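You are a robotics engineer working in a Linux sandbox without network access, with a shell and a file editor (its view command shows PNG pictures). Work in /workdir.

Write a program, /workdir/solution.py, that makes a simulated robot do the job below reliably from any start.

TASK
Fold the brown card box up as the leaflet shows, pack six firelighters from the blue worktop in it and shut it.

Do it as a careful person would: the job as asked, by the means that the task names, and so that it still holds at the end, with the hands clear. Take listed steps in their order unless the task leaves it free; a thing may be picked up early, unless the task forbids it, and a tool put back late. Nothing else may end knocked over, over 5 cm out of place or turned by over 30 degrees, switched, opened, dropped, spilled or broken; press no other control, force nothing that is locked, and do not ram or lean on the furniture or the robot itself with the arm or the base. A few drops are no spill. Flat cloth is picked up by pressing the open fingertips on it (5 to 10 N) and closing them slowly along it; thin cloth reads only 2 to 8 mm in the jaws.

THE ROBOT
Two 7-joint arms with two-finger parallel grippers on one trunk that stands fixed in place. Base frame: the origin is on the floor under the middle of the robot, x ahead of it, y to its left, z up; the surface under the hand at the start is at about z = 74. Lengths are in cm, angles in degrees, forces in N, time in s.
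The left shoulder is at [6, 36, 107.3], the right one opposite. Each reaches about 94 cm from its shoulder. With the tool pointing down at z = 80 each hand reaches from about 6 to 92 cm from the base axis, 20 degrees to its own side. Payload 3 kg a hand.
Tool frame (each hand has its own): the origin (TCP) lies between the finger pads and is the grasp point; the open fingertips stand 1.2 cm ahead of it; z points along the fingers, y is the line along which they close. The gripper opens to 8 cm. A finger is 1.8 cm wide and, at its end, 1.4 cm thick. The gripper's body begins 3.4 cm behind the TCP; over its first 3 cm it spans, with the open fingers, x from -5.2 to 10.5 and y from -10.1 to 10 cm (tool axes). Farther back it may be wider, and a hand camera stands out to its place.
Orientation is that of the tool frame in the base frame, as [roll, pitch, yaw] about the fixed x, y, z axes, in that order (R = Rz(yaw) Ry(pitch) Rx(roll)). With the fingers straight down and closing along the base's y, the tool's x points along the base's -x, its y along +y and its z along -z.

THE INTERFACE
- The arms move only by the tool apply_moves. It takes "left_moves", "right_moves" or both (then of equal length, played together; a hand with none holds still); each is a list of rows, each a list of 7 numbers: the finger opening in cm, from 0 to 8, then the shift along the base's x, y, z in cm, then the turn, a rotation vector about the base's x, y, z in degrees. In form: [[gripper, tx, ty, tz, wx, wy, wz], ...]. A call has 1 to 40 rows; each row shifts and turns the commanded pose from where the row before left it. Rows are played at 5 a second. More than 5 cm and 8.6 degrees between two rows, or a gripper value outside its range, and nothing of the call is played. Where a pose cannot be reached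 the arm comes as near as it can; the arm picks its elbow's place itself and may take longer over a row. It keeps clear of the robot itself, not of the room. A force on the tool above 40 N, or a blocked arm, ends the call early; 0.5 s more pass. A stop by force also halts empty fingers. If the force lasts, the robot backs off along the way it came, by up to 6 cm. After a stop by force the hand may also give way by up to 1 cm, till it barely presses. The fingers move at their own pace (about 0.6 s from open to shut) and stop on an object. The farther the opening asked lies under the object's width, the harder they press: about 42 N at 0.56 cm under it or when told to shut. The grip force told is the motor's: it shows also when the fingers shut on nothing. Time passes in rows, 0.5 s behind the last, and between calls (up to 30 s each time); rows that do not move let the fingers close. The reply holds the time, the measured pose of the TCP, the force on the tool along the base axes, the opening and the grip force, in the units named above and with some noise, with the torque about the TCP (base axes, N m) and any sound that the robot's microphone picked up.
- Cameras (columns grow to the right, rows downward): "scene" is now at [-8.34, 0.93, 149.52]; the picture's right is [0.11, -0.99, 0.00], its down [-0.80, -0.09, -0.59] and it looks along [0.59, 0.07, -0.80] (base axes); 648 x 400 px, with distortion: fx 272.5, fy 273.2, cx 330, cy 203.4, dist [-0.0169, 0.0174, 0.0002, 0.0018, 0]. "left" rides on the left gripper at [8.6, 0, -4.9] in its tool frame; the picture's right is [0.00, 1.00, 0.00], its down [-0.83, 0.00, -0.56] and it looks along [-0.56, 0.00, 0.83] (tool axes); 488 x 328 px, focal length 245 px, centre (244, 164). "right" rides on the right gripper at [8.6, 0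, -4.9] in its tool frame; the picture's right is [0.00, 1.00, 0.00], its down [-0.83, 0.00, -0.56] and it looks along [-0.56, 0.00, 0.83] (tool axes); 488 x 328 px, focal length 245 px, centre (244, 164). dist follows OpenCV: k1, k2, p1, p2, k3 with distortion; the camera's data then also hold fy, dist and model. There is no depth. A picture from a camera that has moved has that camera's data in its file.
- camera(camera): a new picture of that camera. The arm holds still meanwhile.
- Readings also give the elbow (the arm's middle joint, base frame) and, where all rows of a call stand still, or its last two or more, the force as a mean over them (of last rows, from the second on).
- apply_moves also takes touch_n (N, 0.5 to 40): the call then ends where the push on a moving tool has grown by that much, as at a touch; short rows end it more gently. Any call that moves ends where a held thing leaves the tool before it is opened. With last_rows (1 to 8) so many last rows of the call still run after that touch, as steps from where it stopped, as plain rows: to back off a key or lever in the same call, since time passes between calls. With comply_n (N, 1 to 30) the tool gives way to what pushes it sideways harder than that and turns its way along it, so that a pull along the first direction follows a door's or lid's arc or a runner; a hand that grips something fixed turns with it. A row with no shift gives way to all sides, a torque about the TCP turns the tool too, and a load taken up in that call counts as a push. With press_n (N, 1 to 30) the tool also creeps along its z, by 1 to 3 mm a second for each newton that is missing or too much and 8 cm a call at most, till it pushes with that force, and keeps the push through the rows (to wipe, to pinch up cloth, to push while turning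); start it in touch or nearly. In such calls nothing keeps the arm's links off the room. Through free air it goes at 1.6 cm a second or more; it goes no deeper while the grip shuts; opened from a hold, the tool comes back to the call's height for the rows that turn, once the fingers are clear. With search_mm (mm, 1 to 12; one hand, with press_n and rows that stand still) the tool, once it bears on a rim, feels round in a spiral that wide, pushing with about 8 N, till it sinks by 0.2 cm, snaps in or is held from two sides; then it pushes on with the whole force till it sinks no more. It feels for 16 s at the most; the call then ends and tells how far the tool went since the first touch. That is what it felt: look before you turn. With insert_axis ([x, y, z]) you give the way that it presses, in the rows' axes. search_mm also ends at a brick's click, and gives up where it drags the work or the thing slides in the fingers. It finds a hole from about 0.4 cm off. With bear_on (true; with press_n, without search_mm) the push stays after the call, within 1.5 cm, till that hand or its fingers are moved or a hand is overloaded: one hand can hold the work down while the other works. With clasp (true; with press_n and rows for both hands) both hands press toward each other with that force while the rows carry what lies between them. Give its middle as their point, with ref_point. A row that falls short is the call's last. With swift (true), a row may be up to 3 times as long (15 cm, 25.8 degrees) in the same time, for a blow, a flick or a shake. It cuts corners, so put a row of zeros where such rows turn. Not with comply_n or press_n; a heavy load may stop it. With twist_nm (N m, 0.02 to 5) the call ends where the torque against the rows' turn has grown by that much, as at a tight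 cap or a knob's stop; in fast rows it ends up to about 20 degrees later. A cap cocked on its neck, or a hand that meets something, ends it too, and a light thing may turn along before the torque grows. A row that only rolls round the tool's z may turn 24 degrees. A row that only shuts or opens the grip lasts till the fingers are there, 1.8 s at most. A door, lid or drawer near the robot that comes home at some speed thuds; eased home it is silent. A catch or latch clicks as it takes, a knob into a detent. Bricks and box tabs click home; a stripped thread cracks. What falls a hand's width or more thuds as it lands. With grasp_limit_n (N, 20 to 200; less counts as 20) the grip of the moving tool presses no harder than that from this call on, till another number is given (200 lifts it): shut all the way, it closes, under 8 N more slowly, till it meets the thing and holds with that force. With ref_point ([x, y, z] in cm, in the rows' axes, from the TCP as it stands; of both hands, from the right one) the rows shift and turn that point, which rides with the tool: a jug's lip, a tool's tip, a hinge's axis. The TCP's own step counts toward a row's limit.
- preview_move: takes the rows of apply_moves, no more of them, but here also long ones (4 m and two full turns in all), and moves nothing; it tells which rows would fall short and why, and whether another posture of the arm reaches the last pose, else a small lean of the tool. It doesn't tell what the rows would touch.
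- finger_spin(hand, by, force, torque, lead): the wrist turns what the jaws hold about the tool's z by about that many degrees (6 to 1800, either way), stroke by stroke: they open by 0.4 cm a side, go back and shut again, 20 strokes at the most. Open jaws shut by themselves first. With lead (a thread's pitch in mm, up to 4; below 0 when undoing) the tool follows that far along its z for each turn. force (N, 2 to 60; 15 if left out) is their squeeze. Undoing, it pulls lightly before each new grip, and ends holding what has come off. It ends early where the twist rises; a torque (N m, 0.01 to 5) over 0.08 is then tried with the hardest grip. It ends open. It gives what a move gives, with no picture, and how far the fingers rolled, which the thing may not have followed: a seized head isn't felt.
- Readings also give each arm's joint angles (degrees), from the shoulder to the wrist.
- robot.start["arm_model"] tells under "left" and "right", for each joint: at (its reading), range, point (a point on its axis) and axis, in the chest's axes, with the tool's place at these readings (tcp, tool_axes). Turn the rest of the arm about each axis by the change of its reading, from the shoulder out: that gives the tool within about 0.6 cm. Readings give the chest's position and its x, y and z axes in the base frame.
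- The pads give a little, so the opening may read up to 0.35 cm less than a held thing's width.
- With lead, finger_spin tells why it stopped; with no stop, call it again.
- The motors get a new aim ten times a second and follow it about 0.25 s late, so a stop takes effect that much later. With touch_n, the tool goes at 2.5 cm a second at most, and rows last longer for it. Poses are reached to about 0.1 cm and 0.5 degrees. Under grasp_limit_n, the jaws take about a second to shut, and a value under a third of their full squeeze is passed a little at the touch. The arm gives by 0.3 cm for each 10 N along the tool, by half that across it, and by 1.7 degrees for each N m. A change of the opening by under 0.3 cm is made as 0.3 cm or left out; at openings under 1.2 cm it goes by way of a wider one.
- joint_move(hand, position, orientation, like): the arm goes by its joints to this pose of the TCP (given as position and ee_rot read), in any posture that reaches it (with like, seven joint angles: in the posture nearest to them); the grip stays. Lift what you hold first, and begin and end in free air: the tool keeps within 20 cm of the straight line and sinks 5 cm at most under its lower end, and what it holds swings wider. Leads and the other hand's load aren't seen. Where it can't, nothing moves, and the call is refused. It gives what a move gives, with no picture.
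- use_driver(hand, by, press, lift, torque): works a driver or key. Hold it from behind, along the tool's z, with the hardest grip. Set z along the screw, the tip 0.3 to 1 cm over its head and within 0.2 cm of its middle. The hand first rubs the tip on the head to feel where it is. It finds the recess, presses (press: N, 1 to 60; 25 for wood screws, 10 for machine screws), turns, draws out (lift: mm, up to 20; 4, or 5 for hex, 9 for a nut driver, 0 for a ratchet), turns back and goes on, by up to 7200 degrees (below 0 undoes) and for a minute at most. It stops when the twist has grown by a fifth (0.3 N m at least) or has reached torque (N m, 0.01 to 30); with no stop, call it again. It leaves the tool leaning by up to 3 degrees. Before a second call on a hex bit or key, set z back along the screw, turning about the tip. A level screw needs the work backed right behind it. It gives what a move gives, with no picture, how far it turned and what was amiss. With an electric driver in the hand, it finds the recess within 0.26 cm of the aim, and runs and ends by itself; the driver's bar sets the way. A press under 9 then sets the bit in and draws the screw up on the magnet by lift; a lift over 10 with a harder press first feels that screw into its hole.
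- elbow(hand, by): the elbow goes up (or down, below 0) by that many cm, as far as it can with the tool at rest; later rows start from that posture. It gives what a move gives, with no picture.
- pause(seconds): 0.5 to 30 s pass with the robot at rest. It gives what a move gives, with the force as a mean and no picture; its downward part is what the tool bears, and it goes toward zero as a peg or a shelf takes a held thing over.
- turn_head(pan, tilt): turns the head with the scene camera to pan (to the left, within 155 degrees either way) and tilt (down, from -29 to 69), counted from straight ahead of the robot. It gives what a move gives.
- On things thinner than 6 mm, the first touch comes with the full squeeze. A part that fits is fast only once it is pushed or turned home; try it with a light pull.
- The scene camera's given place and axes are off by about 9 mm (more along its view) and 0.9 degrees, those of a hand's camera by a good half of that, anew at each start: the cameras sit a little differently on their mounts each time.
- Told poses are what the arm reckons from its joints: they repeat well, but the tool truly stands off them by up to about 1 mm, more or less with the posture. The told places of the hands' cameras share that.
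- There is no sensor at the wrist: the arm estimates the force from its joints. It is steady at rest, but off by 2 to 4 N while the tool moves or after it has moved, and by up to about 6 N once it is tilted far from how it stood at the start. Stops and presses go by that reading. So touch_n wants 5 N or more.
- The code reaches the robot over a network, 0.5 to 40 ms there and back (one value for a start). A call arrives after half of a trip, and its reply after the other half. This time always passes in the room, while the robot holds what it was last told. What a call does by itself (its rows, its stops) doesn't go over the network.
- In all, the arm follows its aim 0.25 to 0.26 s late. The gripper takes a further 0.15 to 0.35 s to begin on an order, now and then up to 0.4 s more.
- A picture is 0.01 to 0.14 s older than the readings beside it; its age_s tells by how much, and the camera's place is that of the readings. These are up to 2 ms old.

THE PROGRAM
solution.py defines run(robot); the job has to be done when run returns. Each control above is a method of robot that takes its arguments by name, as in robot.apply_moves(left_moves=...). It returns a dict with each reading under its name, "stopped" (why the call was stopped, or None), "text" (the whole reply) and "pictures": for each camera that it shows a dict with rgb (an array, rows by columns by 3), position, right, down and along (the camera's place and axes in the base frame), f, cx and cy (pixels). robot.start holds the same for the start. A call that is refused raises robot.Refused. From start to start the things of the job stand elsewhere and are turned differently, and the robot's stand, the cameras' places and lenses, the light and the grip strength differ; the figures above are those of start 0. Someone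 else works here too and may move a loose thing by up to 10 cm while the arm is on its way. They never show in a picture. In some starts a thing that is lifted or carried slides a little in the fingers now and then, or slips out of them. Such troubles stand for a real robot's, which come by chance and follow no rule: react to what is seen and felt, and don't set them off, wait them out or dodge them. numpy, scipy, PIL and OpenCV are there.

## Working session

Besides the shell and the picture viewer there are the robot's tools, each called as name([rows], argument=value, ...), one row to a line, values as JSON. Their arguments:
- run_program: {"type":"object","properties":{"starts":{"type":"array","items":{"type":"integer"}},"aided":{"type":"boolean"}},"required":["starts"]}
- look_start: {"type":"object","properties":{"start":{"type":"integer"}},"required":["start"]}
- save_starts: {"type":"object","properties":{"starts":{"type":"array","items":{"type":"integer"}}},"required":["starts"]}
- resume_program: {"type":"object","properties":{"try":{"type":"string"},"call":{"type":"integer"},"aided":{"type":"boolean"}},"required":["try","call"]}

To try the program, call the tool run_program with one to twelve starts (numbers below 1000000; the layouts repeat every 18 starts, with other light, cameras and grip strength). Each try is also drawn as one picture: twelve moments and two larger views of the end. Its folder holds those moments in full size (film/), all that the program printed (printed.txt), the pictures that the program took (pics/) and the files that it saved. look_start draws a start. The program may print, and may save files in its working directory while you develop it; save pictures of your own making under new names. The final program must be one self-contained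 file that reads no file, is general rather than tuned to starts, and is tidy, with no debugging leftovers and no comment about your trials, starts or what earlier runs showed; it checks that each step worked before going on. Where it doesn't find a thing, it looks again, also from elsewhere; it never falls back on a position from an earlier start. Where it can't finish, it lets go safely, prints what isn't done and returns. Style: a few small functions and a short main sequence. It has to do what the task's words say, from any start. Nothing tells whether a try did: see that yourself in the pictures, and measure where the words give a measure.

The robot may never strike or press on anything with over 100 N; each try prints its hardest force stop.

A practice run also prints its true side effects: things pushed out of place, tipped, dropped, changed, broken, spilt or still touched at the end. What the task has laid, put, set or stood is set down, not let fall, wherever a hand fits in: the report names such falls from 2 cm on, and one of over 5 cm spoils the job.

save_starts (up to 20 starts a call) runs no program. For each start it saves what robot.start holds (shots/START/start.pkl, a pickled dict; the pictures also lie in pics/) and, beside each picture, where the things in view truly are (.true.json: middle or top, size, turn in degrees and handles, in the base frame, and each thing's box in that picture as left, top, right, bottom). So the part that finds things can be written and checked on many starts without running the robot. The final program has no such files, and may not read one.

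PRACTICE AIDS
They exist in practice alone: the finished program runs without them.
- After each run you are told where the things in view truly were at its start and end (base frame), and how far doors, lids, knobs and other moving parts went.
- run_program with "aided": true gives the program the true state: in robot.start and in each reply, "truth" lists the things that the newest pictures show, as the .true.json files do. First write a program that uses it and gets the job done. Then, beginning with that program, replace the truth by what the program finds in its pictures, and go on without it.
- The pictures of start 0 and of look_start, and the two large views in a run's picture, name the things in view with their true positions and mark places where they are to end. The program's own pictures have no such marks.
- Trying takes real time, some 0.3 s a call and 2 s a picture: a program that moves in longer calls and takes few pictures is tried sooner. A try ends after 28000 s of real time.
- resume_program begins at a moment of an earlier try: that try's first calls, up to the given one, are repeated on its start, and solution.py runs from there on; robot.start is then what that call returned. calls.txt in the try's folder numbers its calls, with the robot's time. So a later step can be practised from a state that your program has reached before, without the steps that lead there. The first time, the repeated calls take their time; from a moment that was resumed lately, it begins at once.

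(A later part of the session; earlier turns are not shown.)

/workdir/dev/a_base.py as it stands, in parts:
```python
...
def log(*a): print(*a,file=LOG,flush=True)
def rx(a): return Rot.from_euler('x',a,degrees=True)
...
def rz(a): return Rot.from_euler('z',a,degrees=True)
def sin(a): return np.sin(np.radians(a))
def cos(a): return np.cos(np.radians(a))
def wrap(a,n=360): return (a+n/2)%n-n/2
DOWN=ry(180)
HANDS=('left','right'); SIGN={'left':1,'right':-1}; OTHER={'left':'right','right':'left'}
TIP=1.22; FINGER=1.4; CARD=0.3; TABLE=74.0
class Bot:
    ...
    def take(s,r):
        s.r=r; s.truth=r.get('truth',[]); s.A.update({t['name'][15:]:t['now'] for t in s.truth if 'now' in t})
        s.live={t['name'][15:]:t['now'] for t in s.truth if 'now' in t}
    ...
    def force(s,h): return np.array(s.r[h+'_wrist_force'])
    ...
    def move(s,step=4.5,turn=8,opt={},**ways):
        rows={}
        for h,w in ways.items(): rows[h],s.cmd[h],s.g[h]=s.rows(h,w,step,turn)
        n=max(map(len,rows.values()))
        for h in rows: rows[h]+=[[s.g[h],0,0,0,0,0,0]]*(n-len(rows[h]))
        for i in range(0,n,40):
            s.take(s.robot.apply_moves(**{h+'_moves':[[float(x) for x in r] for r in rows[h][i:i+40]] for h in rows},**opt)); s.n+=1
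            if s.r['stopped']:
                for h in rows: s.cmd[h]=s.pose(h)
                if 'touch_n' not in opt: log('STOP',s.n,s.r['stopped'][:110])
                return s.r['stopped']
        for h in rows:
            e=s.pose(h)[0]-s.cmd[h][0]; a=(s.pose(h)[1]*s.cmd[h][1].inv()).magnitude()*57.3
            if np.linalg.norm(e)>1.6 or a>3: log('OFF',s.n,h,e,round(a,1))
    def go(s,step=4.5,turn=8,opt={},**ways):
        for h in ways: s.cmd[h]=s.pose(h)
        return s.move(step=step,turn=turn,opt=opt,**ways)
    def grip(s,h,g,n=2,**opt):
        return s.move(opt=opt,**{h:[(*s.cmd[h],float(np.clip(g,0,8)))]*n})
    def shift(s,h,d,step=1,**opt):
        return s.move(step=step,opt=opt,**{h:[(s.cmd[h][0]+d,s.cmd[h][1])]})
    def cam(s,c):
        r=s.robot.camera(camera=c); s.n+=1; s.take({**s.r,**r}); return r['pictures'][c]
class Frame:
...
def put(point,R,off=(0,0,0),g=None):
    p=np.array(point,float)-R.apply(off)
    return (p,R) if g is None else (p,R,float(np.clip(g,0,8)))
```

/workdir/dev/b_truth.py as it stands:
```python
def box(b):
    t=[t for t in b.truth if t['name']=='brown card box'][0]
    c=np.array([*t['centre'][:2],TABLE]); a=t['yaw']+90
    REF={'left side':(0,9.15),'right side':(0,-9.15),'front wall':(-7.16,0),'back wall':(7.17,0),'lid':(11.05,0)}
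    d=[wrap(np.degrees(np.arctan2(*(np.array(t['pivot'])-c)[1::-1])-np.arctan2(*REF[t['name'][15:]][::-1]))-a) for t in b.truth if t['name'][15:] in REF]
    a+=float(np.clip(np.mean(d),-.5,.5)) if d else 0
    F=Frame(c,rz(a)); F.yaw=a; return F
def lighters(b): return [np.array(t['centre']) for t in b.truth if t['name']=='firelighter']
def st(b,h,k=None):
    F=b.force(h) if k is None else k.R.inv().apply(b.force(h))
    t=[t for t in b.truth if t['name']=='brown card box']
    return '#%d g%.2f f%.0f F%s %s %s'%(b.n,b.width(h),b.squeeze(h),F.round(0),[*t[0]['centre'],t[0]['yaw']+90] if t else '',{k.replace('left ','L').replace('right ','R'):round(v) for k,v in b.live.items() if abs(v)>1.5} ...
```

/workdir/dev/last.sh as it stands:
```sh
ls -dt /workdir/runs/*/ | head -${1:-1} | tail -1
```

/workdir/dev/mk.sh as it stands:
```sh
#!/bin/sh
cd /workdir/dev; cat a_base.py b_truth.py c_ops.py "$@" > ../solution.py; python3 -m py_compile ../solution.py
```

```bash
cd /workdir/dev
cat >> b_truth.py <<'E'
def table_edge(b):
    P=b.robot.start['pictures'].get('scene') or b.cam('scene')
    im=P['rgb'].astype('f4'); xs=np.arange(19,60,0.1); out=[]; ys=np.arange(-24,25,4)
    for y in ys:
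        pts=np.c_[xs,np.full_like(xs,y),np.full_like(xs,74)]-P['position']
        R=np.array([P['right'],P['down'],P['along']])
        uv=cv2.projectPoints(pts@R.T,np.zeros(3),np.zeros(3),np.array([[P['f'],0,P['cx']],[0,P['fy'],P['cy']],[0,0,1]]),np.array(P['dist'],float))[0][:,0].astype('f4')
        c=cv2.remap(im,uv[:,:1],uv[:,1:],1)[:,0]
        blue=(c[:,2]-c[:,0])/(c.sum(1)+30)
        out.append(xs[np.argmax((blue>0.8*np.percentile(blue,97))&(c.sum(1)>200))])
    log('edge',np.array(out)); return float(np.median(out))
E
cat > c_ops.py <<'E'
CREASE={'left side':((0,9.15),90,3.92),'right side':((0,-9.15),-90,3.92),'left lid wing':((20,8.7),90,2.9),'right lid wing':((20,-8.7),-90,2.9),
        'lid flap':((24.39,0),0,3.0),'front wall':((-7.16,0),180,8.15)}
MID=6
def hand(d): return rz(d-180)*DOWN
def home(h): return hand(90*SIGN[h])
def rest(b,*hs):
    b.go(**{h:[(np.r_[b.pose(h)[0][:2],max(88,b.pose(h)[0][2])],b.pose(h)[1]),([45,30*SIGN[h],100],home(h))] for h in hs})
def carry(b,h,src,dst,R,R2,z2=0):
    b.go(**{h:[([*src,83],R,7.5)]}); b.go(step=2,**{h:[([*src,75.6],R,7.5)]})
    b.grip(h,0,grasp_limit_n=20)
    b.go(**{h:[([*src,79+z2*5],R),([*dst,79+z2*5],R2)]}); b.go(step=1,**{h:[([*dst,75.65+z2],R2)]})
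    b.grip(h,5.3); b.go(**{h:[([*dst,84],R2)]})
def park(b):
    fl=[f[:2] for f in lighters(b)]
    for h in HANDS:
        sg=SIGN[h]
        for i,f in enumerate(sorted([f for f in fl if f[1]*sg>0],key=lambda f:-abs(f[1]))):
            carry(b,h,f,[b.edge+14+9*i,sg*44],DOWN,DOWN)
        rest(b,h)
def stroke(b,B,way,press=0.4):
    c,a=B(MID,0,0)[:2],B.yaw
    path=[(c,a)]
    for c1,a1 in way:
        a1=a+wrap(a1-a); n=int(abs(a1-a)/8)+1
        path+=[(c+(c1-c)*t,a+(a1-a)*t) for t in np.arange(1,n+1)/n]; c,a=np.array(c1),a1
    lid='left' if sin((B.yaw+a)/2)>0 else 'right'
    def W(c,a,z,h):
        u=19 if h==lid else -2
        return (np.r_[c,TABLE+CARD+TIP+z]+rz(a).apply([u-MID,0,0]),hand(a if h==lid else a+180),0)
    b.go(**{h:[W(*path[0],9,h)] for h in HANDS})
    b.go(step=3,**{h:[W(*path[0],1,h)] for h in HANDS})
    b.go(step=0.35,**{h:[W(*path[0],-press,h)] for h in HANDS}); log(' drag',b.force('left'),b.force('right'))
    for i in range(1,len(path)):
        n=int(np.linalg.norm(path[i][0]-path[i-1][0])/1.0+abs(path[i][1]-path[i-1][1])/4)+1
        seg=[(path[i-1][0]+(path[i][0]-path[i-1][0])*t,path[i-1][1]+(path[i][1]-path[i-1][1])*t) for t in np.arange(1,n+1)/n]
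        pts=seg if i==1 else pts+seg
    b.move(**{h:[W(c,a,-press,h) for c,a in pts] for h in HANDS}); log(' drag',b.force('left'),b.force('right'))
    b.move(step=1.5,**{h:[W(c,a,0.6,h),W(c,a,9,h)] for h in HANDS})
    rest(b,*HANDS); b.cam('scene'); B=box(b); log(' want',c,round(a),'got',B(MID,0,0)[:2],round(B.yaw,1))
def place(b,c,yaw):
    hub=np.array([b.edge+22,0])
    for i in range(4):
        B=box(b); da=wrap(yaw-B.yaw); c0=B(MID,0,0)[:2]
        if abs(da)<3 and abs(c0[0]-c[0])<0.5 and abs(c0[1]-c[1])<3: return
        if abs(da)>120: stroke(b,B,[(hub,B.yaw),(hub,0 if abs(yaw)>45 else 90*np.sign(sin(B.yaw)))])
        elif abs(da)>15: stroke(b,B,[(hub,B.yaw),(hub,yaw),(c,yaw)])
        else: stroke(b,B,[(c,yaw)])
def present(b,name,over):
    (u,v),out,L=CREASE[name]; yaw=wrap(180-out)
    place(b,np.array([b.edge-over+L,0])-rz(yaw).apply([u-MID,v,0])[:2],yaw)
class Crease(Frame):
    "y outward, z up, origin on the table under the hinge"
    def __init__(s,B,name,h):
        (u,v),out,s.L=CREASE[name]
        Frame.__init__(s,B(u,v,0),B.R*rz(out-90))
        s.flip=rz(180) if (s.R*DOWN).apply([1,0,0])@[-0.3,SIGN[h],0]<0 else rz(0)
    def pose(s,y,z,phi,off,g):
        p,R,g=put(s(0,y,z),s.R*rx(phi)*DOWN,off,g)
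        return p,R*s.flip,g
def curl(b,h,k,th1,lean=19,lap=1.5):
    L=k.L; w=lap/np.tan(np.radians(lean)); D=w/cos(lean)-L; w+=1.0
    P=lambda z:k.pose(-D-0.5,z,-lean,[0,-w/2,TIP],w)
    b.go(**{h:[P(9)]}); b.go(step=2,**{h:[P(1.2)]}); b.go(step=0.3,**{h:[P(0.2)]}); log(' down',st(b,h,k))
    b.grip(h,0,6,grasp_limit_n=20); log(' shut',st(b,h,k))
    s=L-lap+TIP
    G=lambda th,s,g,dz=0.4:k.pose(s*cos(th),0.15+dz+s*sin(th),th-90,[0,0,0],g)
    p0=b.cmd[h][0]; p1,R,g=G(90-lean,s,0); p1[:2]=p0[:2]
    for t in np.arange(1,7)/6:
        b.move(step=0.15,**{h:[(p0+(p1-p0)*t,R,0)]}); log('  rise',st(b,h,k))
    k.o=k.o+p1-G(90-lean,s,0)[0]
    b.grip(h,0,3,grasp_limit_n=200); log(' clamp',st(b,h,k))
    b.move(turn=3,**{h:[G(t,s,0) for t in np.linspace(90-lean,th1,8)[1:]]}); log('  ',th1,st(b,h,k))
    b.move(turn=3,**{h:[G(t,s,0,dz) for t,dz in zip(np.linspace(th1,th1-22,4)[1:],(.3,.2,.1))]})
    b.grip(h,2.5); b.go(**{h:[G(th1-22,10,2.5)]}); log(' done',st(b,h,k))
def bend(b,h,k,th0,th1,back=22):
    s=k.L-0.3
    G=lambda th,s,g:k.pose(s*cos(th),0.15+s*sin(th),th-90,[0,0,0],g)
    th=max(th0,72)
    b.go(**{h:[G(th,9,3)]}); b.go(step=1.5,**{h:[G(th,s,3)]})
    b.grip(h,0,grasp_limit_n=200); log(' grip',st(b,h,k))
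    b.move(turn=3,**{h:[G(t,s,0) for t in np.linspace(th,th1,8)[1:]]}); log('  ',th1,st(b,h,k))
    b.move(turn=3,**{h:[G(t,s,0) for t in np.linspace(th1,th1-back,4)[1:]]})
    b.grip(h,2.5); b.go(**{h:[G(th1-back,9,2.5)]}); log(' done',st(b,h,k))
def raise_flap(b,name,goal,h='right'):
    log(name); present(b,name,2.8)
    k=Crease(box(b),name,h); b.go(**{h:[k.pose(0,14,0,[0,0,0],5)]}); b.cam(h)
    curl(b,h,Crease(box(b),name,h),goal+24)
    rest(b,h); b.cam('scene')
E
cat > e12.py <<'E'
def run(robot):
    b=Bot(robot); b.edge=table_edge(b)
    park(b); b.cam('scene')
    for name in ('left side','right side')[::1 if sin(box(b).yaw)>0 else -1]:
        raise_flap(b,name,90)
E
./mk.sh e12.py
```

```text
(no output)
```

run_program(starts=[1], aided=true)

```text
start 1: the program ran to its end; ended at 237 s after 140 calls; force stops 4, the hardest at 46 N; side effects: none; picture: runs/022_start1/film.png
truly, at the start (base frame, cm): brown card box middle [46.3, -0.4, 74.1], turned -125.0 degrees; firelighter middle [37.2, 35.0, 75.3], turned -6.0 degrees; brown card box inside top [46.5, -0.5, 74.3], turned -125.0 degrees; firelighter middle [37.4, 24.2, 75.3], turned -78.0 degrees; firelighter middle [58.5, -30.3, 75.3], turned 84.0 degrees; firelighter middle [50.2, -28.5, 75.3], turned 168.0 degrees; firelighter middle [32.3, -26.0, 75.3], turned 84.0 degrees; firelighter middle [45.2, 28.1, 75.3], turned 3.0 degrees; brown card box right lid wing middle [55.3, -19.0, 74.1], turned to 0.0 degrees (shut 90.0, open 0.0); brown card box right back ear middle [47.4, -14.6, 74.1], turned to 0.0 degrees (shut 90.0, open 0.0); brown card box left front ear middle [45.0, 14.0, 74.1], turned to 0.0 degrees (shut 90.0, open 0.0); brown card box left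 side middle [52.7, 8.8, 74.1], turned to 0.0 degrees (shut 90.0, open 0.0); brown card box lid middle [60.9, -10.5, 74.1], turned to 0.0 degrees (shut 90.0, open 0.0); brown card box lid flap middle [67.6, -15.1, 74.1], turned to 0.0 degrees (shut 90.0, open 0.0); brown card box left back ear middle [60.1, 3.6, 74.1], turned to 0.0 degrees (shut 90.0, open 0.0); brown card box back wall middle [53.8, -5.6, 74.1], turned to -0.0 degrees (shut 90.0, open 0.0)
truly, at the end (base frame, cm): brown card box middle [40.1, 3.7, 74.2], turned -130.0 degrees; firelighter middle [36.6, 44.0, 75.3], turned -6.0 degrees; firelighter middle [45.6, 44.0, 75.3], turned 2.0 degrees; firelighter middle [54.6, 44.0, 75.3], turned -78.0 degrees; brown card box front wall middle [33.1, 9.6, 74.2], turned to 0.0 degrees (shut 90.0, open 0.0); brown card box wall top middle [31.3, 11.1, 74.2], turned to -0.0 degrees (shut 90.0, open 0.0); brown card box back wall middle [47.1, -2.1, 74.2], turned to -0.0 degrees (shut 90.0, open 0.0); brown card box left side middle [47.2, 12.2, 74.2], turned to 0.0 degrees (shut 90.0, open 0.0); brown card box right side middle [32.9, -4.8, 74.2], turned to 0.0 degrees (shut 90.0, open 0.0); brown card box inner wall middle [29.6, 12.5, 74.2], turned to -0.0 degrees (shut 90.0, open 0.0); brown card box right front ear middle [25.9, 1.2, 74.2], turned to 0.0 degrees (shut 90.0, open 0.0); brown card box left back ear middle [54.1, 6.4, 74.2], turned to 0.1 degrees (shut 90.0, open 0.0); brown card box right back ear middle [39.9, -10.6, 74.2], turned to 0.0 degrees (shut 90.0, open 0.0); brown card box lid middle [53.6, -7.7, 74.2], turned to 0.0 degrees (shut 90.0, open 0.0); brown card box left lid wing middle [60.4, -0.1, 74.2], turned to 0.3 degrees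 (shut 90.0, open 0.0); brown card box right lid wing middle [47.3, -15.6, 74.2], turned to 0.3 degrees (shut 90.0, open 0.0)
truly, parts that move: brown card box right lid wing turns from 90 (shut) to 0 (open) degrees: 0 at the start, 0 to 0.3 on the way, 0.3 at the end; brown card box right back ear turns from 90 (shut) to 0 (open) degrees: 0 at the start, 0 to 0 on the way, 0 at the end; brown card box left front ear turns from 90 (shut) to 0 (open) degrees: 0 at the start, 0 to 0 on the way, 0 at the end; brown card box left side turns from 90 (shut) to 0 (open) degrees: 0 at the start, 0 to 0 on the way, 0 at the end; brown card box lid turns from 90 (shut) to 0 (open) degrees: 0 at the start, 0 to 0.1 on the way, 0 at the end; brown card box lid flap turns from 90 (shut) to 0 (open) degrees: 0 at the start, 0 to 0.2 on the way, 0.2 at the end; brown card box left back ear turns from 90 (shut) to 0 (open) degrees: 0 at the start, 0 to 0.1 on the way, 0.1 at the end; brown card box back wall turns from 90 (shut) to 0 (open) degrees: -0 at the start, -0.1 to -0 on the way, -0 at the end
```

```bash
cd /workdir; cat $(dev/last.sh)/log.txt
```

```text
edge [22.5 22.5 22.5 22.5 22.5 22.4 22.6 22.6 22.7 22.7 22.6 22.7 22.8]
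right side
OFF 46 left [0.07 4.29 2.32] 8.2
OFF 47 left [0.09 4.03 9.57] 7.7
OFF 47 right [-0.04  0.    5.34] 0.3
STOP 48 stopped in row 34 (left hand): the arm was blocked; the commanded pose is now the measured one
 drag [ 0.   0.6 -0.4] [-0.2  0.1  0.3]
OFF 49 left [11.31 -0.92  0.46] 55.4
OFF 49 right [29.05  7.34  0.39] 54.7
 drag [6.1 0.2 9.6] [-0.3 -1.1  3.7]
OFF 50 left [11.04 -0.8  -8.86] 55.3
OFF 50 right [29.06  7.31 -8.12] 54.7
OFF 51 left [ -1.05 -28.81 -24.14] 55.3
OFF 51 right [ 16.95  18.28 -19.79] 54.7
 want [32.87 -6.  ] -90 got [51.2  -4.26] -35.2
OFF 53 left [-0.63  0.77 -7.19] 0.6
OFF 54 right [0.09 0.05 5.35] 0.4
STOP 55 stopped in row 8 (left hand): the arm was blocked (hand on something outside); the commanded pose is now the m
 drag [1.2 0.5 1.3] [-0.7 -0.6  0.4]
OFF 56 left [11.13 -1.21  0.46] 54.9
OFF 56 right [29.    7.33  4.6 ] 55.1
 drag [ 2.9 -1.   8.4] [-0.4 -0.6  0.6]
OFF 57 left [10.98 -1.08 -3.57] 54.8
OFF 57 right [28.91  7.35  1.81] 55.1
OFF 58 left [ -1.17 -29.06 -17.99] 54.8
OFF 58 right [ 16.82  18.35 -12.  ] 55.1
 want [32.87 -6.  ] -90 got [50.71 -4.04] -35.0
OFF 60 left [-0.27  0.2  -1.78] 0.2
OFF 61 left [-0.2   0.2   4.07] 0.3
OFF 61 right [-0.04 -0.02  7.91] 0.2
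OFF 62 right [-0.   -0.02  6.05] 0.2
 drag [-2.8  3.7 10.8] [-0.4 -0.3  1.6]
OFF 63 right [-0.06 -0.01  6.08] 0.2
 drag [ 4.   3.  10.7] [ 0.2 -0.5  0.6]
OFF 64 right [-0.05  0.    6.09] 0.2
 want [32.87 -6.  ] -90 got [39.54 -4.24] -43.6
 drag [-2.6  3.8 12. ] [-2.9 -3.5 14. ]
STOP 70 stopped in row 3 (right hand): the force on the tool passed its limit at 40 N (the readings are from after the
 drag [ 0.2  0.9 -0.4] [-0.5 -0.9  0.3]
 want [32.87 -6.  ] -90 got [40.45 -3.53] -44.9
STOP 77 stopped in row 4 (right hand): the force on the tool passed its limit at 40 N (the readings are from after the
STOP 78 stopped in row 6 (right hand): the force on the tool passed its limit at 46 N (the readings are from after the
 down #78 g5.36 f0 F[-1.  0.  2.] [36.2, 0.7, 74.2, -45.0] {}
 shut #79 g0.00 f28 F[-0.  0.  2.] [36.2, 0.7, 74.2, -45.0] {}
  rise #80 g0.00 f28 F[0. 1. 0.] [36.2, 0.7, 74.2, -45.0] {}
  rise #81 g0.00 f28 F[ 0.  1. -0.] [36.2, 0.7, 74.2, -45.0] {}
  rise #82 g0.00 f28 F[ 0.  1. -0.] [36.2, 0.7, 74.2, -45.0] {}
  rise #83 g0.00 f28 F[ 0.  1. -1.] [36.2, 0.7, 74.2, -45.0] {}
  rise #84 g0.00 f28 F[ 1.  1. -0.] [36.2, 0.7, 74.2, -45.0] {}
  rise #85 g0.00 f28 F[2. 1. 1.] [36.2, 0.7, 74.2, -45.0] {}
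 clamp #86 g0.00 f28 F[2. 1. 1.] [36.2, 0.7, 74.2, -45.0] {}
   114 #87 g0.00 f28 F[-1.  0.  1.] [36.2, 0.7, 74.2, -45.0] {}
 done #90 g2.50 f0 F[0. 1. 0.] [36.2, 0.7, 74.2, -45.0] {}
left side
OFF 93 left [0.7  1.81 0.87] 2.7
OFF 94 left [0.6  1.56 8.  ] 2.7
OFF 94 right [-0.03 -0.09  5.31] 0.3
 drag [-0.2  7.5 18. ] [-3.2 -2.9 12. ]
STOP 96 stopped in row 4 (left hand): the arm was blocked (hand on something outside); the commanded pose is now the m
 drag [ 0.7  0.3 -0.3] [ 0.   0.  -0.4]
STOP 97 stopped in row 1 (left hand): the arm was blocked (arm near the other arm); the commanded pose is now the meas
OFF 98 left [ -8.73 -26.73 -22.41] 44.7
OFF 98 right [  6.28  18.6  -20.38] 45.2
 want [44.6  0. ] 0 got [42.18 -2.11] -44.5
OFF 100 left [-0.22 -0.23 -5.48] 0.9
OFF 100 right [-0.1  -0.13 -2.37] 0.3
OFF 101 right [ 0.06 -0.05  2.75] 0.3
STOP 102 stopped in row 1 (left hand): the arm was blocked (arm near the other arm); the commanded pose is now the meas
 drag [ 0.4 -0.2  0.1] [-0.6 -1.3  0.9]
STOP 103 stopped in row 2 (right hand): the force on the tool passed its limit at 40 N (the readings are from after the
 drag [0.6 0.2 0.2] [-0.4  0.   1.6]
STOP 104 stopped in row 1 (left hand): the arm was blocked (arm near the other arm); the commanded pose is now the meas
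OFF 105 left [ -8.35 -26.3  -20.89] 45.1
OFF 105 right [  6.93  19.17 -20.3 ] 45.2
 want [44.6  0. ] 0 got [42.16 -2.22] -44.7
OFF 108 left [-0.04 -0.02  6.37] 0.2
OFF 108 right [-0.02  0.07  5.32] 0.1
 drag [-1.6  4.4 14.5] [-3.8 -3.7 14.2]
STOP 110 stopped in row 7 (left hand): the arm was blocked (hand on something outside); the commanded pose is now the m
 drag [-0.7  0.2  0.1] [ 0.7 -0.5  2.6]
STOP 111 stopped in row 1 (left hand): the arm was blocked (arm near the other arm); the commanded pose is now the meas
OFF 112 left [ -6.38 -24.8  -21.49] 50.6
OFF 112 right [  9.63  21.51 -20.35] 49.8
 want [44.6  0. ] 0 got [44.49 -0.38] -41.5
OFF 114 left [ 0.06  0.29 -4.99] 1.7
OFF 114 right [ 0.22  0.21 -2.45] 0.8
OFF 115 left [0.04 0.24 2.34] 1.6
OFF 115 right [0.06 0.12 2.84] 0.3
 drag [-1.2  3.4 10.4] [-4.1 -2.7 13.7]
STOP 117 stopped in row 3 (left hand): the arm was blocked (hand on something outside); the commanded pose is now the m
 drag [ 0.4  0.4 -0.5] [ 0.1 -0.6  1.4]
STOP 118 stopped in row 1 (left hand): the arm was blocked (hand on something outside); the commanded pose is now the m
OFF 119 left [ -6.34 -24.95 -23.53] 49.8
OFF 119 right [  9.61  21.34 -20.32] 49.4
 want [44.6  0. ] 0 got [44.69 -0.16] -40.1
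OFF 121 right [  8.58 -19.15  -8.32] 0.5
OFF 123 right [  7.45 -20.49  -3.6 ] 19.0
OFF 124 right [  7.45 -20.49   4.2 ] 19.0
OFF 126 right [  7.22 -19.95   5.1 ] 18.3
 down #126 g5.39 f0 F[1. 1. 1.] [40.1, 3.7, 74.2, -40.0] {}
OFF 127 right [  7.22 -19.94   5.1 ] 18.3
 shut #127 g0.00 f29 F[1. 1. 1.] [40.1, 3.7, 74.2, -40.0] {}
OFF 128 right [  7.22 -19.96   5.13] 18.3
  rise #128 g0.00 f30 F[ 1. -0. -1.] [40.1, 3.7, 74.2, -40.0] {}
OFF 129 right [  7.23 -19.99   5.14] 18.3
  rise #129 g0.00 f29 F[-0. -1. -1.] [40.1, 3.7, 74.2, -40.0] {}
OFF 130 right [  7.22 -19.98   5.17] 18.3
  rise #130 g0.00 f30 F[ 1. -1. -1.] [40.1, 3.7, 74.2, -40.0] {}
OFF 131 right [  7.25 -19.97   5.11] 18.3
  rise #131 g0.00 f29 F[-0.  0. -0.] [40.1, 3.7, 74.2, -40.0] {}
OFF 132 right [  7.23 -19.98   5.15] 18.3
  rise #132 g0.00 f30 F[ 1. -1.  0.] [40.1, 3.7, 74.2, -40.0] {}
OFF 133 right [  7.24 -19.98   5.19] 18.3
  rise #133 g0.00 f29 F[ 1. -0.  0.] [40.1, 3.7, 74.2, -40.0] {}
OFF 134 right [  7.24 -19.97   5.19] 18.3
 clamp #134 g0.00 f30 F[ 1. -0.  1.] [40.1, 3.7, 74.2, -40.0] {}
OFF 135 right [  7.31 -20.04   5.18] 18.4
   114 #135 g0.00 f29 F[-2. -0. -0.] [40.1, 3.7, 74.2, -40.0] {}
OFF 136 right [  7.27 -20.     5.15] 18.5
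OFF 137 right [  7.28 -20.     5.15] 18.5
OFF 138 right [  6.84 -18.17  -1.32] 17.1
 done #138 g2.50 f0 F[-1.  0. -0.] [40.1, 3.7, 74.2, -40.0] {}
```

```bash
cd /workdir; sed -n 44,50p runs/022_start1/calls.txt | cut -c1-400; cat runs/022_start1/printed.txt | head
```

```text
44 72.7 s apply_moves
45 72.7 s camera
46 74.7 s apply_moves
47 76.3 s apply_moves
48 83.8 s apply_moves
49 84.5 s apply_moves
50 85.2 s apply_moves
```

View /workdir/runs/022_start1/film.png

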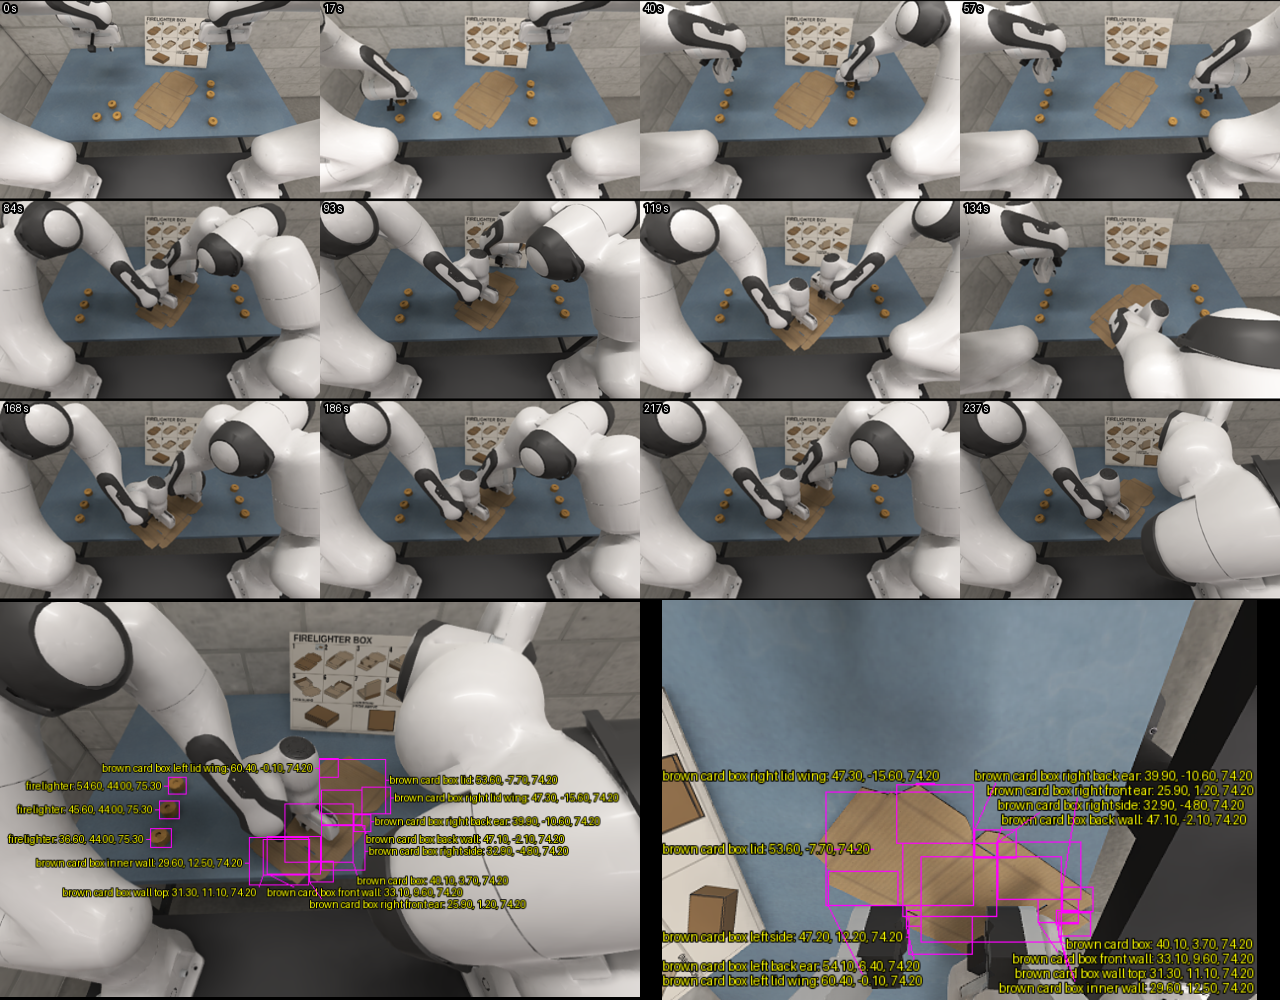

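```bash
cd /workdir/dev; cat > e13.py <<'E'
import re
def run(robot):
    b=Bot(robot)
    for a in (-90,-60,-35,-15,10):
      for cl,cr in ((a+180,a),(90,-90)):
        c=np.array([48,0,84]); e=rz(a).apply([1,0,0])
        b.go(left=[(c-16*e+[0,8,0],hand(90)),(c-16*e,hand(cl))],right=[(c+16*e+[0,-8,0],hand(-90)),(c+16*e,hand(cr))])
        rows=lambda s:[[0,*map(float,s*0.5*e),0,0,0]]*24
        t=robot.preview_move(left_moves=rows(1),right_moves=rows(-1))['text']
        m=re.findall(r'\(row (\d+): ([^;]*)',t)
        log(a,cl,cr,[(32-int(x[0])+1,x[1]) for x in m],b.r['left_elbow'],b.r['right_elbow'])
    b.go(left=[([48,16,84],hand(90))],right=[([48,-16,84],hand(-90))])
    b.go(left=[([48,-6,84],hand(90))]); log(b.r['text']); log({k:v for k,v in b.r.items() if k not in('text','pictures','truth')})
    b.shift('left',[0,3,0]); log(b.r['text'][:300])
E
./mk.sh e13.py
```

```text
(no output)
```

run_program(starts=[1], aided=true)

```text
start 1: the program ran to its end; ended at 31 s after 23 calls; force stops 0; side effects: none; picture: runs/023_start1/film.png
truly, at the start (base frame, cm): brown card box middle [46.3, -0.4, 74.1], turned -125.0 degrees; firelighter middle [37.2, 35.0, 75.3], turned -6.0 degrees; brown card box inside top [46.5, -0.5, 74.3], turned -125.0 degrees; firelighter middle [37.4, 24.2, 75.3], turned -78.0 degrees; firelighter middle [58.5, -30.3, 75.3], turned 84.0 degrees; firelighter middle [50.2, -28.5, 75.3], turned 168.0 degrees; firelighter middle [32.3, -26.0, 75.3], turned 84.0 degrees; firelighter middle [45.2, 28.1, 75.3], turned 3.0 degrees; brown card box right lid wing middle [55.3, -19.0, 74.1], turned to 0.0 degrees (shut 90.0, open 0.0); brown card box right back ear middle [47.4, -14.6, 74.1], turned to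 0.0 degrees (shut 90.0, open 0.0); brown card box left front ear middle [45.0, 14.0, 74.1], turned to 0.0 degrees (shut 90.0, open 0.0); brown card box left side middle [52.7, 8.8, 74.1], turned to 0.0 degrees (shut 90.0, open 0.0); brown card box lid middle [60.9, -10.5, 74.1], turned to 0.0 degrees (shut 90.0, open 0.0); brown card box lid flap middle [67.6, -15.1, 74.1], turned to 0.0 degrees (shut 90.0, open 0.0); brown card box left back ear middle [60.1, 3.6, 74.1], turned to 0.0 degrees (shut 90.0, open 0.0); brown card box back wall middle [53.8, -5.6, 74.1], turned to -0.0 degrees (shut 90.0, open 0.0)
truly, at the end (base frame, cm): brown card box middle [46.3, -0.4, 74.1], turned -125.0 degrees; firelighter middle [37.2, 35.0, 75.3], turned -6.0 degrees; brown card box inside top [46.5, -0.5, 74.3], turned -125.0 degrees; firelighter middle [37.4, 24.2, 75.3], turned -78.0 degrees; firelighter middle [58.5, -30.3, 75.3], turned 84.0 degrees; firelighter middle [50.2, -28.5, 75.3], turned 168.0 degrees; firelighter middle [32.3, -26.0, 75.3], turned 84.0 degrees; firelighter middle [45.2, 28.1, 75.3], turned 3.0 degrees; brown card box right back ear middle [47.4, -14.6, 74.1], turned to 0.0 degrees (shut 90.0, open 0.0); brown card box back wall middle [53.8, -5.6, 74.1], turned to -0.0 degrees (shut 90.0, open 0.0); brown card box right lid wing middle [55.3, -19.0, 74.1], turned to 0.0 degrees (shut 90.0, open 0.0); brown card box right side middle [40.0, -9.5, 74.1], turned to 0.0 degrees (shut 90.0, open 0.0); brown card box front wall middle [38.8, 4.8, 74.1], turned to -0.0 degrees (shut 90.0, open 0.0); brown card box left side middle [52.7, 8.8, 74.1], turned to 0.0 degrees (shut 90.0, open 0.0); brown card box left back ear middle [60.1, 3.6, 74.1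], turned to 0.0 degrees (shut 90.0, open 0.0); brown card box lid middle [60.9, -10.5, 74.1], turned to 0.0 degrees (shut 90.0, open 0.0)
truly, parts that move: brown card box right lid wing turns from 90 (shut) to 0 (open) degrees: 0 at the start, 0 to 0 on the way, 0 at the end; brown card box right back ear turns from 90 (shut) to 0 (open) degrees: 0 at the start, 0 to 0 on the way, 0 at the end; brown card box left front ear turns from 90 (shut) to 0 (open) degrees: 0 at the start, 0 to 0 on the way, 0 at the end; brown card box left side turns from 90 (shut) to 0 (open) degrees: 0 at the start, 0 to 0 on the way, 0 at the end; brown card box lid turns from 90 (shut) to 0 (open) degrees: 0 at the start, 0 to 0 on the way, 0 at the end; brown card box lid flap turns from 90 (shut) to 0 (open) degrees: 0 at the start, 0 to 0 on the way, 0 at the end; brown card box left back ear turns from 90 (shut) to 0 (open) degrees: 0 at the start, 0 to 0 on the way, 0 at the end; brown card box back wall turns from 90 (shut) to 0 (open) degrees: -0 at the start, -0 to -0 on the way, -0 at the end
```

```bash
cd /workdir; cat $(dev/last.sh)/log.txt | cut -c1-900
```

```text
-90 90 -90 [] [19.78, 31.01, 136.49] [19.7, -30.71, 136.51]
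-90 90 -90 [] [19.88, 31.01, 136.39] [19.8, -30.8, 136.5]
-60 120 -60 [] [15.62, 30.8, 138.11] [24.82, -30.8, 133.49]
-60 90 -90 [] [15.91, 30.8, 138.0] [24.22, -29.5, 133.62]
-35 145 -35 [] [14.22, 29.7, 138.3] [28.6, -30.0, 130.11]
-35 90 -90 [(19, 'the arm would meet the other arm')] [14.19, 29.79, 138.3] [27.19, -27.39, 130.6]
-15 165 -15 [] [14.6, 28.09, 137.8] [30.79, -28.69, 127.29]
-15 90 -90 [] [15.02, 28.39, 137.8] [28.98, -25.4, 127.99]
10 190 10 [] [15.9, 24.6, 136.31] [32.38, -26.61, 124.01]
10 90 -90 [(26, 'the arm would meet the other arm')] [17.52, 25.9, 136.11] [29.8, -22.5, 125.1]
time_s: 29.6
left_position: [47.99, -5.94, 83.95]
left_ee_rot: [180.0, -0.1, 90.1]
left_wrist_force: [0.3, 5.9, -1.4]
left_moment: [-0.45, 0.05, -0.04]
left_grip_width: 8.01
left_finger_force: 0.1
left_joint angles: [13.9, 32.2, 31.3, 116.6, -26.7, 38.3, -27.3]
left_elbow: [27.1, 26.39, 130.29]
right_position: [48.05, -16.26, 84.0]
right_ee_rot: [179.9, 0.4, -90.1]
right_wrist_force: [-0.6, -4.5, 1.3]
right_moment: [0.2, -0.05, 0.03]
right_grip_width: 8.01
right_finger_force: 0.0
right_joint angles: [14.8, 12.1, 9.6, 144.3, -4.0, 23.7, -62.1]
right_elbow: [19.68, -30.9, 136.5]
left joints allow a turn about the tool's z of: [200.0, 0.0]
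chest position: [0.02, 0.01, 107.31]
chest axes: [[1.0, 0.0, 0.0], [0.0, 1.0, -0.0001], [0.0, 0.0001, 1.0]]
head pan, tilt: [-2.2, 54.5]
{'stopped': None, 'time_s': 29.6, 'left_position': [47.99, -5.94, 83.95], 'left_ee_rot': [180.0, -0.1, 90.1], 'left_wrist_force': [0.3, 5.9, -1.4], 'left_moment': [-0.45, 0.05, -0.04], 'left_grip_width': 8.01, 'left_finger_force': 0.1, 'left_joint angles': [13.9, 32.2, 31.3, 116.6, -26.7, 38.3, -27.3], 'left_elbow': [27.1, 26.39, 130.29], 'right_position': [48.05, -16.26, 84.0], 'right_ee_rot': [179.9, 0.4, -90.1], 'right_wrist_force': [-0.6, -4.5, 1.3], 'right_moment': [0.2, -0.05, 0.03], 'right_grip_width': 8.01, 'right_finger_force': 0.0, 'right_joint angles': [14.8, 12.1, 9.6, 144.3, -4.0, 23.7, -62.1], 'right_elbow': [19.68, -30.9, 136.5], "left joints allow a turn about the tool's z of": [200.0, 0.0], 'chest position': [0.02, 0.01, 107.31], 'chest axes': [[1.0, 0.0, 0.0], [0.0, 1.0, -0.0001], [0.0, 0.0001, 1.0]], 'head pan, tilt': [-2.2, 54.5]}
time_s: 30.7
left_position: [47.94, -3.06, 84.1]
left_ee_rot: [179.9, -0.1, 90.1]
left_wrist_force: [0.1, 0.0, -0.5]
left_moment: [-0.07, -0.02, 0.02]
left_grip_width: 8.01
left_finger_force: 0.1
left_joint angles: [10.9, 29.2, 31.6, 121.2, -25.9, 36.2, -29.3]
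left_elbow: [26.4, 27.7, 131.41]
right_
```

```bash
cd /workdir/dev; python3 - <<'E'
s=open('a_base.py').read()
s=s.replace("""        s.r=r; s.truth""","""        extra=[l for l in r.get('text','').split('\\n') if l and not l.startswith(('time_s','left_','right_','chest','head pan','left joints allow','right joints allow'))]
        if extra and s.n: log('  TEXT',s.n+1,' | '.join(extra)[:330])
        s.r=r; s.truth""")
s=s.replace("if 'touch_n' not in opt: log('STOP',s.n,s.r['stopped'][:110])","pass")
open('a_base.py','w').write(s)
E
cat > e14.py <<'E'
def run(robot):
    b=Bot(robot); b.edge=22.6
    B=box(b); log(b.r['left_joint angles'],b.r['right_joint angles'])
    c,a=B(MID,0,0)[:2],B.yaw; lid='right'
    def W(c,a,z,h):
        u=19 if h==lid else -2
        return (np.r_[c,TABLE+CARD+TIP+z]+rz(a).apply([u-MID,0,0]),hand(a if h==lid else a+180),0)
    b.go(**{h:[W(c,a,9,h)] for h in HANDS});log(b.r['left_joint angles'],b.r['right_joint angles'],b.r['left_elbow'],b.r['right_elbow'])
    b.cam('scene')
E
./mk.sh e14.py
```

```text
(no output)
```

resume_program(try="runs/022_start1", call=45, aided=true)

```text
start 1: the program ran to its end; ended at 75 s after 2 calls; force stops 0; side effects: none; picture: runs/024_start1/film.png
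truly, at the start (base frame, cm): brown card box middle [46.3, -0.4, 74.1], turned -125.0 degrees; firelighter middle [37.2, 35.0, 75.3], turned -6.0 degrees; brown card box inside top [46.5, -0.5, 74.3], turned -125.0 degrees; firelighter middle [37.4, 24.2, 75.3], turned -78.0 degrees; firelighter middle [58.5, -30.3, 75.3], turned 84.0 degrees; firelighter middle [50.2, -28.5, 75.3], turned 168.0 degrees; firelighter middle [32.3, -26.0, 75.3], turned 84.0 degrees; firelighter middle [45.2, 28.1, 75.3], turned 3.0 degrees; brown card box right lid wing middle [55.3, -19.0, 74.1], turned to 0.0 degrees (shut 90.0, open 0.0); brown card box right back ear middle [47.4, -14.6, 74.1], turned to 0.0 degrees (shut 90.0, open 0.0); brown card box left front ear middle [45.0, 14.0, 74.1], turned to 0.0 degrees (shut 90.0, open 0.0); brown card box left side middle [52.7, 8.8, 74.1], turned to 0.0 degrees (shut 90.0, open 0.0); brown card box lid middle [60.9, -10.5, 74.1], turned to 0.0 degrees (shut 90.0, open 0.0); brown card box lid flap middle [67.6, -15.1, 74.1], turned to 0.0 degrees (shut 90.0, open 0.0); brown card box left back ear middle [60.1, 3.6, 74.1], turned to 0.0 degrees (shut 90.0, open 0.0); brown card box back wall middle [53.8, -5.6, 74.1], turned to -0.0 degrees (shut 90.0, open 0.0)
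truly, at the end (base frame, cm): brown card box middle [46.3, -0.4, 74.1], turned -125.0 degrees; firelighter middle [36.6, 44.0, 75.3], turned -6.0 degrees; brown card box inside top [46.5, -0.5, 74.3], turned -125.0 degrees; firelighter middle [45.6, 44.0, 75.3], turned 2.0 degrees; firelighter middle [54.6, 44.0, 75.3], turned -78.0 degrees; firelighter middle [36.5, -44.0, 75.3], turned 83.0 degrees; firelighter middle [45.6, -44.1, 75.3], turned 168.0 degrees; brown card box lid middle [60.9, -10.5, 74.1], turned to 0.0 degrees (shut 90.0, open 0.0); brown card box lid flap middle [67.6, -15.1, 74.1], turned to 0.0 degrees (shut 90.0, open 0.0); brown card box front wall middle [38.8, 4.8, 74.1], turned to -0.0 degrees (shut 90.0, open 0.0); brown card box back wall middle [53.8, -5.6, 74.1], turned to -0.0 degrees (shut 90.0, open 0.0); brown card box left lid wing middle [66.9, -2.3, 74.1], turned to 0.0 degrees (shut 90.0, open 0.0); brown card box right lid wing middle [55.3, -19.0, 74.1], turned to 0.0 degrees (shut 90.0, open 0.0); brown card box wall top middle [36.9, 6.1, 74.1], turned to -0.0 degrees (shut 90.0, open 0.0); brown card box left side middle [52.7, 8.8, 74.1], turned to 0.0 degrees (shut 90.0, open 0.0); brown card box left front ear middle [45.0, 14.0, 74.1], turned to 0.0 degrees (shut 90.0, open 0.0)
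truly, parts that move: brown card box right lid wing turns from 90 (shut) to 0 (open) degrees: 0 at the start, 0 to 0 on the way, 0 at the end; brown card box right back ear turns from 90 (shut) to 0 (open) degrees: 0 at the start, 0 to 0 on the way, 0 at the end; brown card box left front ear turns from 90 (shut) to 0 (open) degrees: 0 at the start, 0 to 0 on the way, 0 at the end; brown card box left side turns from 90 (shut) to 0 (open) degrees: 0 at the start, 0 to 0 on the way, 0 at the end; brown card box lid turns from 90 (shut) to 0 (open) degrees: 0 at the start, 0 to 0 on the way, 0 at the end; brown card box lid flap turns from 90 (shut) to 0 (open) degrees: 0 at the start, 0 to 0 on the way, 0 at the end; brown card box left back ear turns from 90 (shut) to 0 (open) degrees: 0 at the start, 0 to 0 on the way, 0 at the end; brown card box back wall turns from 90 (shut) to 0 (open) degrees: -0 at the start, -0 to -0 on the way, -0 at the end
```

```bash
cd /workdir; cat $(dev/last.sh)/log.txt | cut -c1-900; ls $(dev/last.sh)/pics
```

```text
[-14.9, -22.8, 23.8, 152.0, 11.8, 49.8, -90.4] [-53.7, -42.0, 61.2, 149.2, 41.3, 61.9, -113.0]
OFF 1 left [0.04 4.15 2.26] 7.8
[-6.7, 16.5, 43.6, 137.5, -22.0, 32.3, 11.9] [-110.5, -42.4, 131.3, 110.9, 43.8, 47.3, -148.5] [21.32, 32.11, 135.89] [20.7, -14.39, 127.01]
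  TEXT 3 taken
058_scene.json
058_scene.png
060_scene.json
060_scene.png
```

```bash
cd /workdir/dev; python3 - <<'E'
s=open('a_base.py').read()
s=s.replace("if extra and s.n:","if extra and s.n and extra!=['taken']:")
s=s.replace("    def cam(s,c):","""    def jump(s,h,p,R,like):
        s.take(s.robot.joint_move(hand=h,position=[float(x) for x in p],orientation=R.as_euler('xyz',degrees=True).tolist(),like=like)); s.n+=1
        s.cmd[h]=s.pose(h)
    def cam(s,c):""")
open('a_base.py','w').write(s)
s=open('c_ops.py').read()
s=s.replace("""([45,30*SIGN[h],100],home(h))] for h in hs})
""","""([54,30*SIGN[h],100],home(h))] for h in hs})
    for h in hs:
        q=b.r[h+'_joint angles']
        if abs(q[0]-q[2])>25: b.jump(h,[54,30*SIGN[h],100],home(h),[5,0,5,130,0,50,-80]); log(' jump',q,b.r[h+'_joint angles'])
""")
s=s.replace("for t in np.arange(1,7)/6:","for t in np.arange(1,5)/4:")
open('c_ops.py','w').write(s)
E
./mk.sh e12.py
```

```text
(no output)
```

run_program(starts=[1], aided=true)

```text
start 1: the program ran to its end; ended at 266 s after 147 calls; force stops 8, the hardest at 47 N; side effects: none; picture: runs/025_start1/film.png
truly, at the start (base frame, cm): brown card box middle [46.3, -0.4, 74.1], turned -125.0 degrees; firelighter middle [37.2, 35.0, 75.3], turned -6.0 degrees; brown card box inside top [46.5, -0.5, 74.3], turned -125.0 degrees; firelighter middle [37.4, 24.2, 75.3], turned -78.0 degrees; firelighter middle [58.5, -30.3, 75.3], turned 84.0 degrees; firelighter middle [50.2, -28.5, 75.3], turned 168.0 degrees; firelighter middle [32.3, -26.0, 75.3], turned 84.0 degrees; firelighter middle [45.2, 28.1, 75.3], turned 3.0 degrees; brown card box right lid wing middle [55.3, -19.0, 74.1], turned to 0.0 degrees (shut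 90.0, open 0.0); brown card box right back ear middle [47.4, -14.6, 74.1], turned to 0.0 degrees (shut 90.0, open 0.0); brown card box left front ear middle [45.0, 14.0, 74.1], turned to 0.0 degrees (shut 90.0, open 0.0); brown card box left side middle [52.7, 8.8, 74.1], turned to 0.0 degrees (shut 90.0, open 0.0); brown card box lid middle [60.9, -10.5, 74.1], turned to 0.0 degrees (shut 90.0, open 0.0); brown card box lid flap middle [67.6, -15.1, 74.1], turned to 0.0 degrees (shut 90.0, open 0.0); brown card box left back ear middle [60.1, 3.6, 74.1], turned to 0.0 degrees (shut 90.0, open 0.0); brown card box back wall middle [53.8, -5.6, 74.1], turned to -0.0 degrees (shut 90.0, open 0.0)
truly, at the end (base frame, cm): brown card box middle [38.1, 2.3, 74.2], turned 180.0 degrees; firelighter middle [36.5, 43.9, 75.3], turned -6.0 degrees; brown card box inside top [38.1, 2.1, 74.3], turned 180.0 degrees; firelighter middle [45.6, 43.9, 75.3], turned 2.0 degrees; firelighter middle [54.6, 44.1, 75.3], turned -77.0 degrees; firelighter middle [36.6, -44.1, 75.3], turned 84.0 degrees; firelighter middle [45.6, -44.1, 75.3], turned 168.0 degrees; firelighter middle [54.6, -44.1, 75.3], turned 84.0 degrees; brown card box left lid wing middle [48.1, -15.8, 74.2], turned to 0.6 degrees (shut 90.0, open 0.0); brown card box lid flap middle [37.9, -23.6, 74.2], turned to 0.1 degrees (shut 90.0, open 0.0); brown card box left front ear middle [49.2, 11.5, 74.2], turned to 0.1 degrees (shut 90.0, open 0.0); brown card box inner wall middle [38.2, 16.0, 74.2], turned to 0.0 degrees (shut 90.0, open 0.0); brown card box lid middle [38.0, -15.4, 74.2], turned to 0.0 degrees (shut 90.0, open 0.0); brown card box wall top middle [38.1, 13.7, 74.2], turned to 0.0 degrees (shut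 90.0, open 0.0); brown card box left back ear middle [49.1, -6.8, 74.2], turned to 0.1 degrees (shut 90.0, open 0.0); brown card box front wall middle [38.1, 11.4, 74.2], turned to 0.1 degrees (shut 90.0, open 0.0)
truly, parts that move: brown card box right lid wing turns from 90 (shut) to 0 (open) degrees: 0 at the start, 0 to 0.1 on the way, 0.1 at the end; brown card box right back ear turns from 90 (shut) to 0 (open) degrees: 0 at the start, 0 to 0.1 on the way, 0.1 at the end; brown card box left front ear turns from 90 (shut) to 0 (open) degrees: 0 at the start, 0 to 0.1 on the way, 0.1 at the end; brown card box left side turns from 90 (shut) to 0 (open) degrees: 0 at the start, 0 to 1.3 on the way, 0.2 at the end; brown card box lid turns from 90 (shut) to 0 (open) degrees: 0 at the start, 0 to 0 on the way, 0 at the end; brown card box lid flap turns from 90 (shut) to 0 (open) degrees: 0 at the start, 0 to 0.1 on the way, 0.1 at the end; brown card box left back ear turns from 90 (shut) to 0 (open) degrees: 0 at the start, 0 to 0.1 on the way, 0.1 at the end; brown card box back wall turns from 90 (shut) to 0 (open) degrees: -0 at the start, -0.2 to 0.3 on the way, -0 at the end
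```

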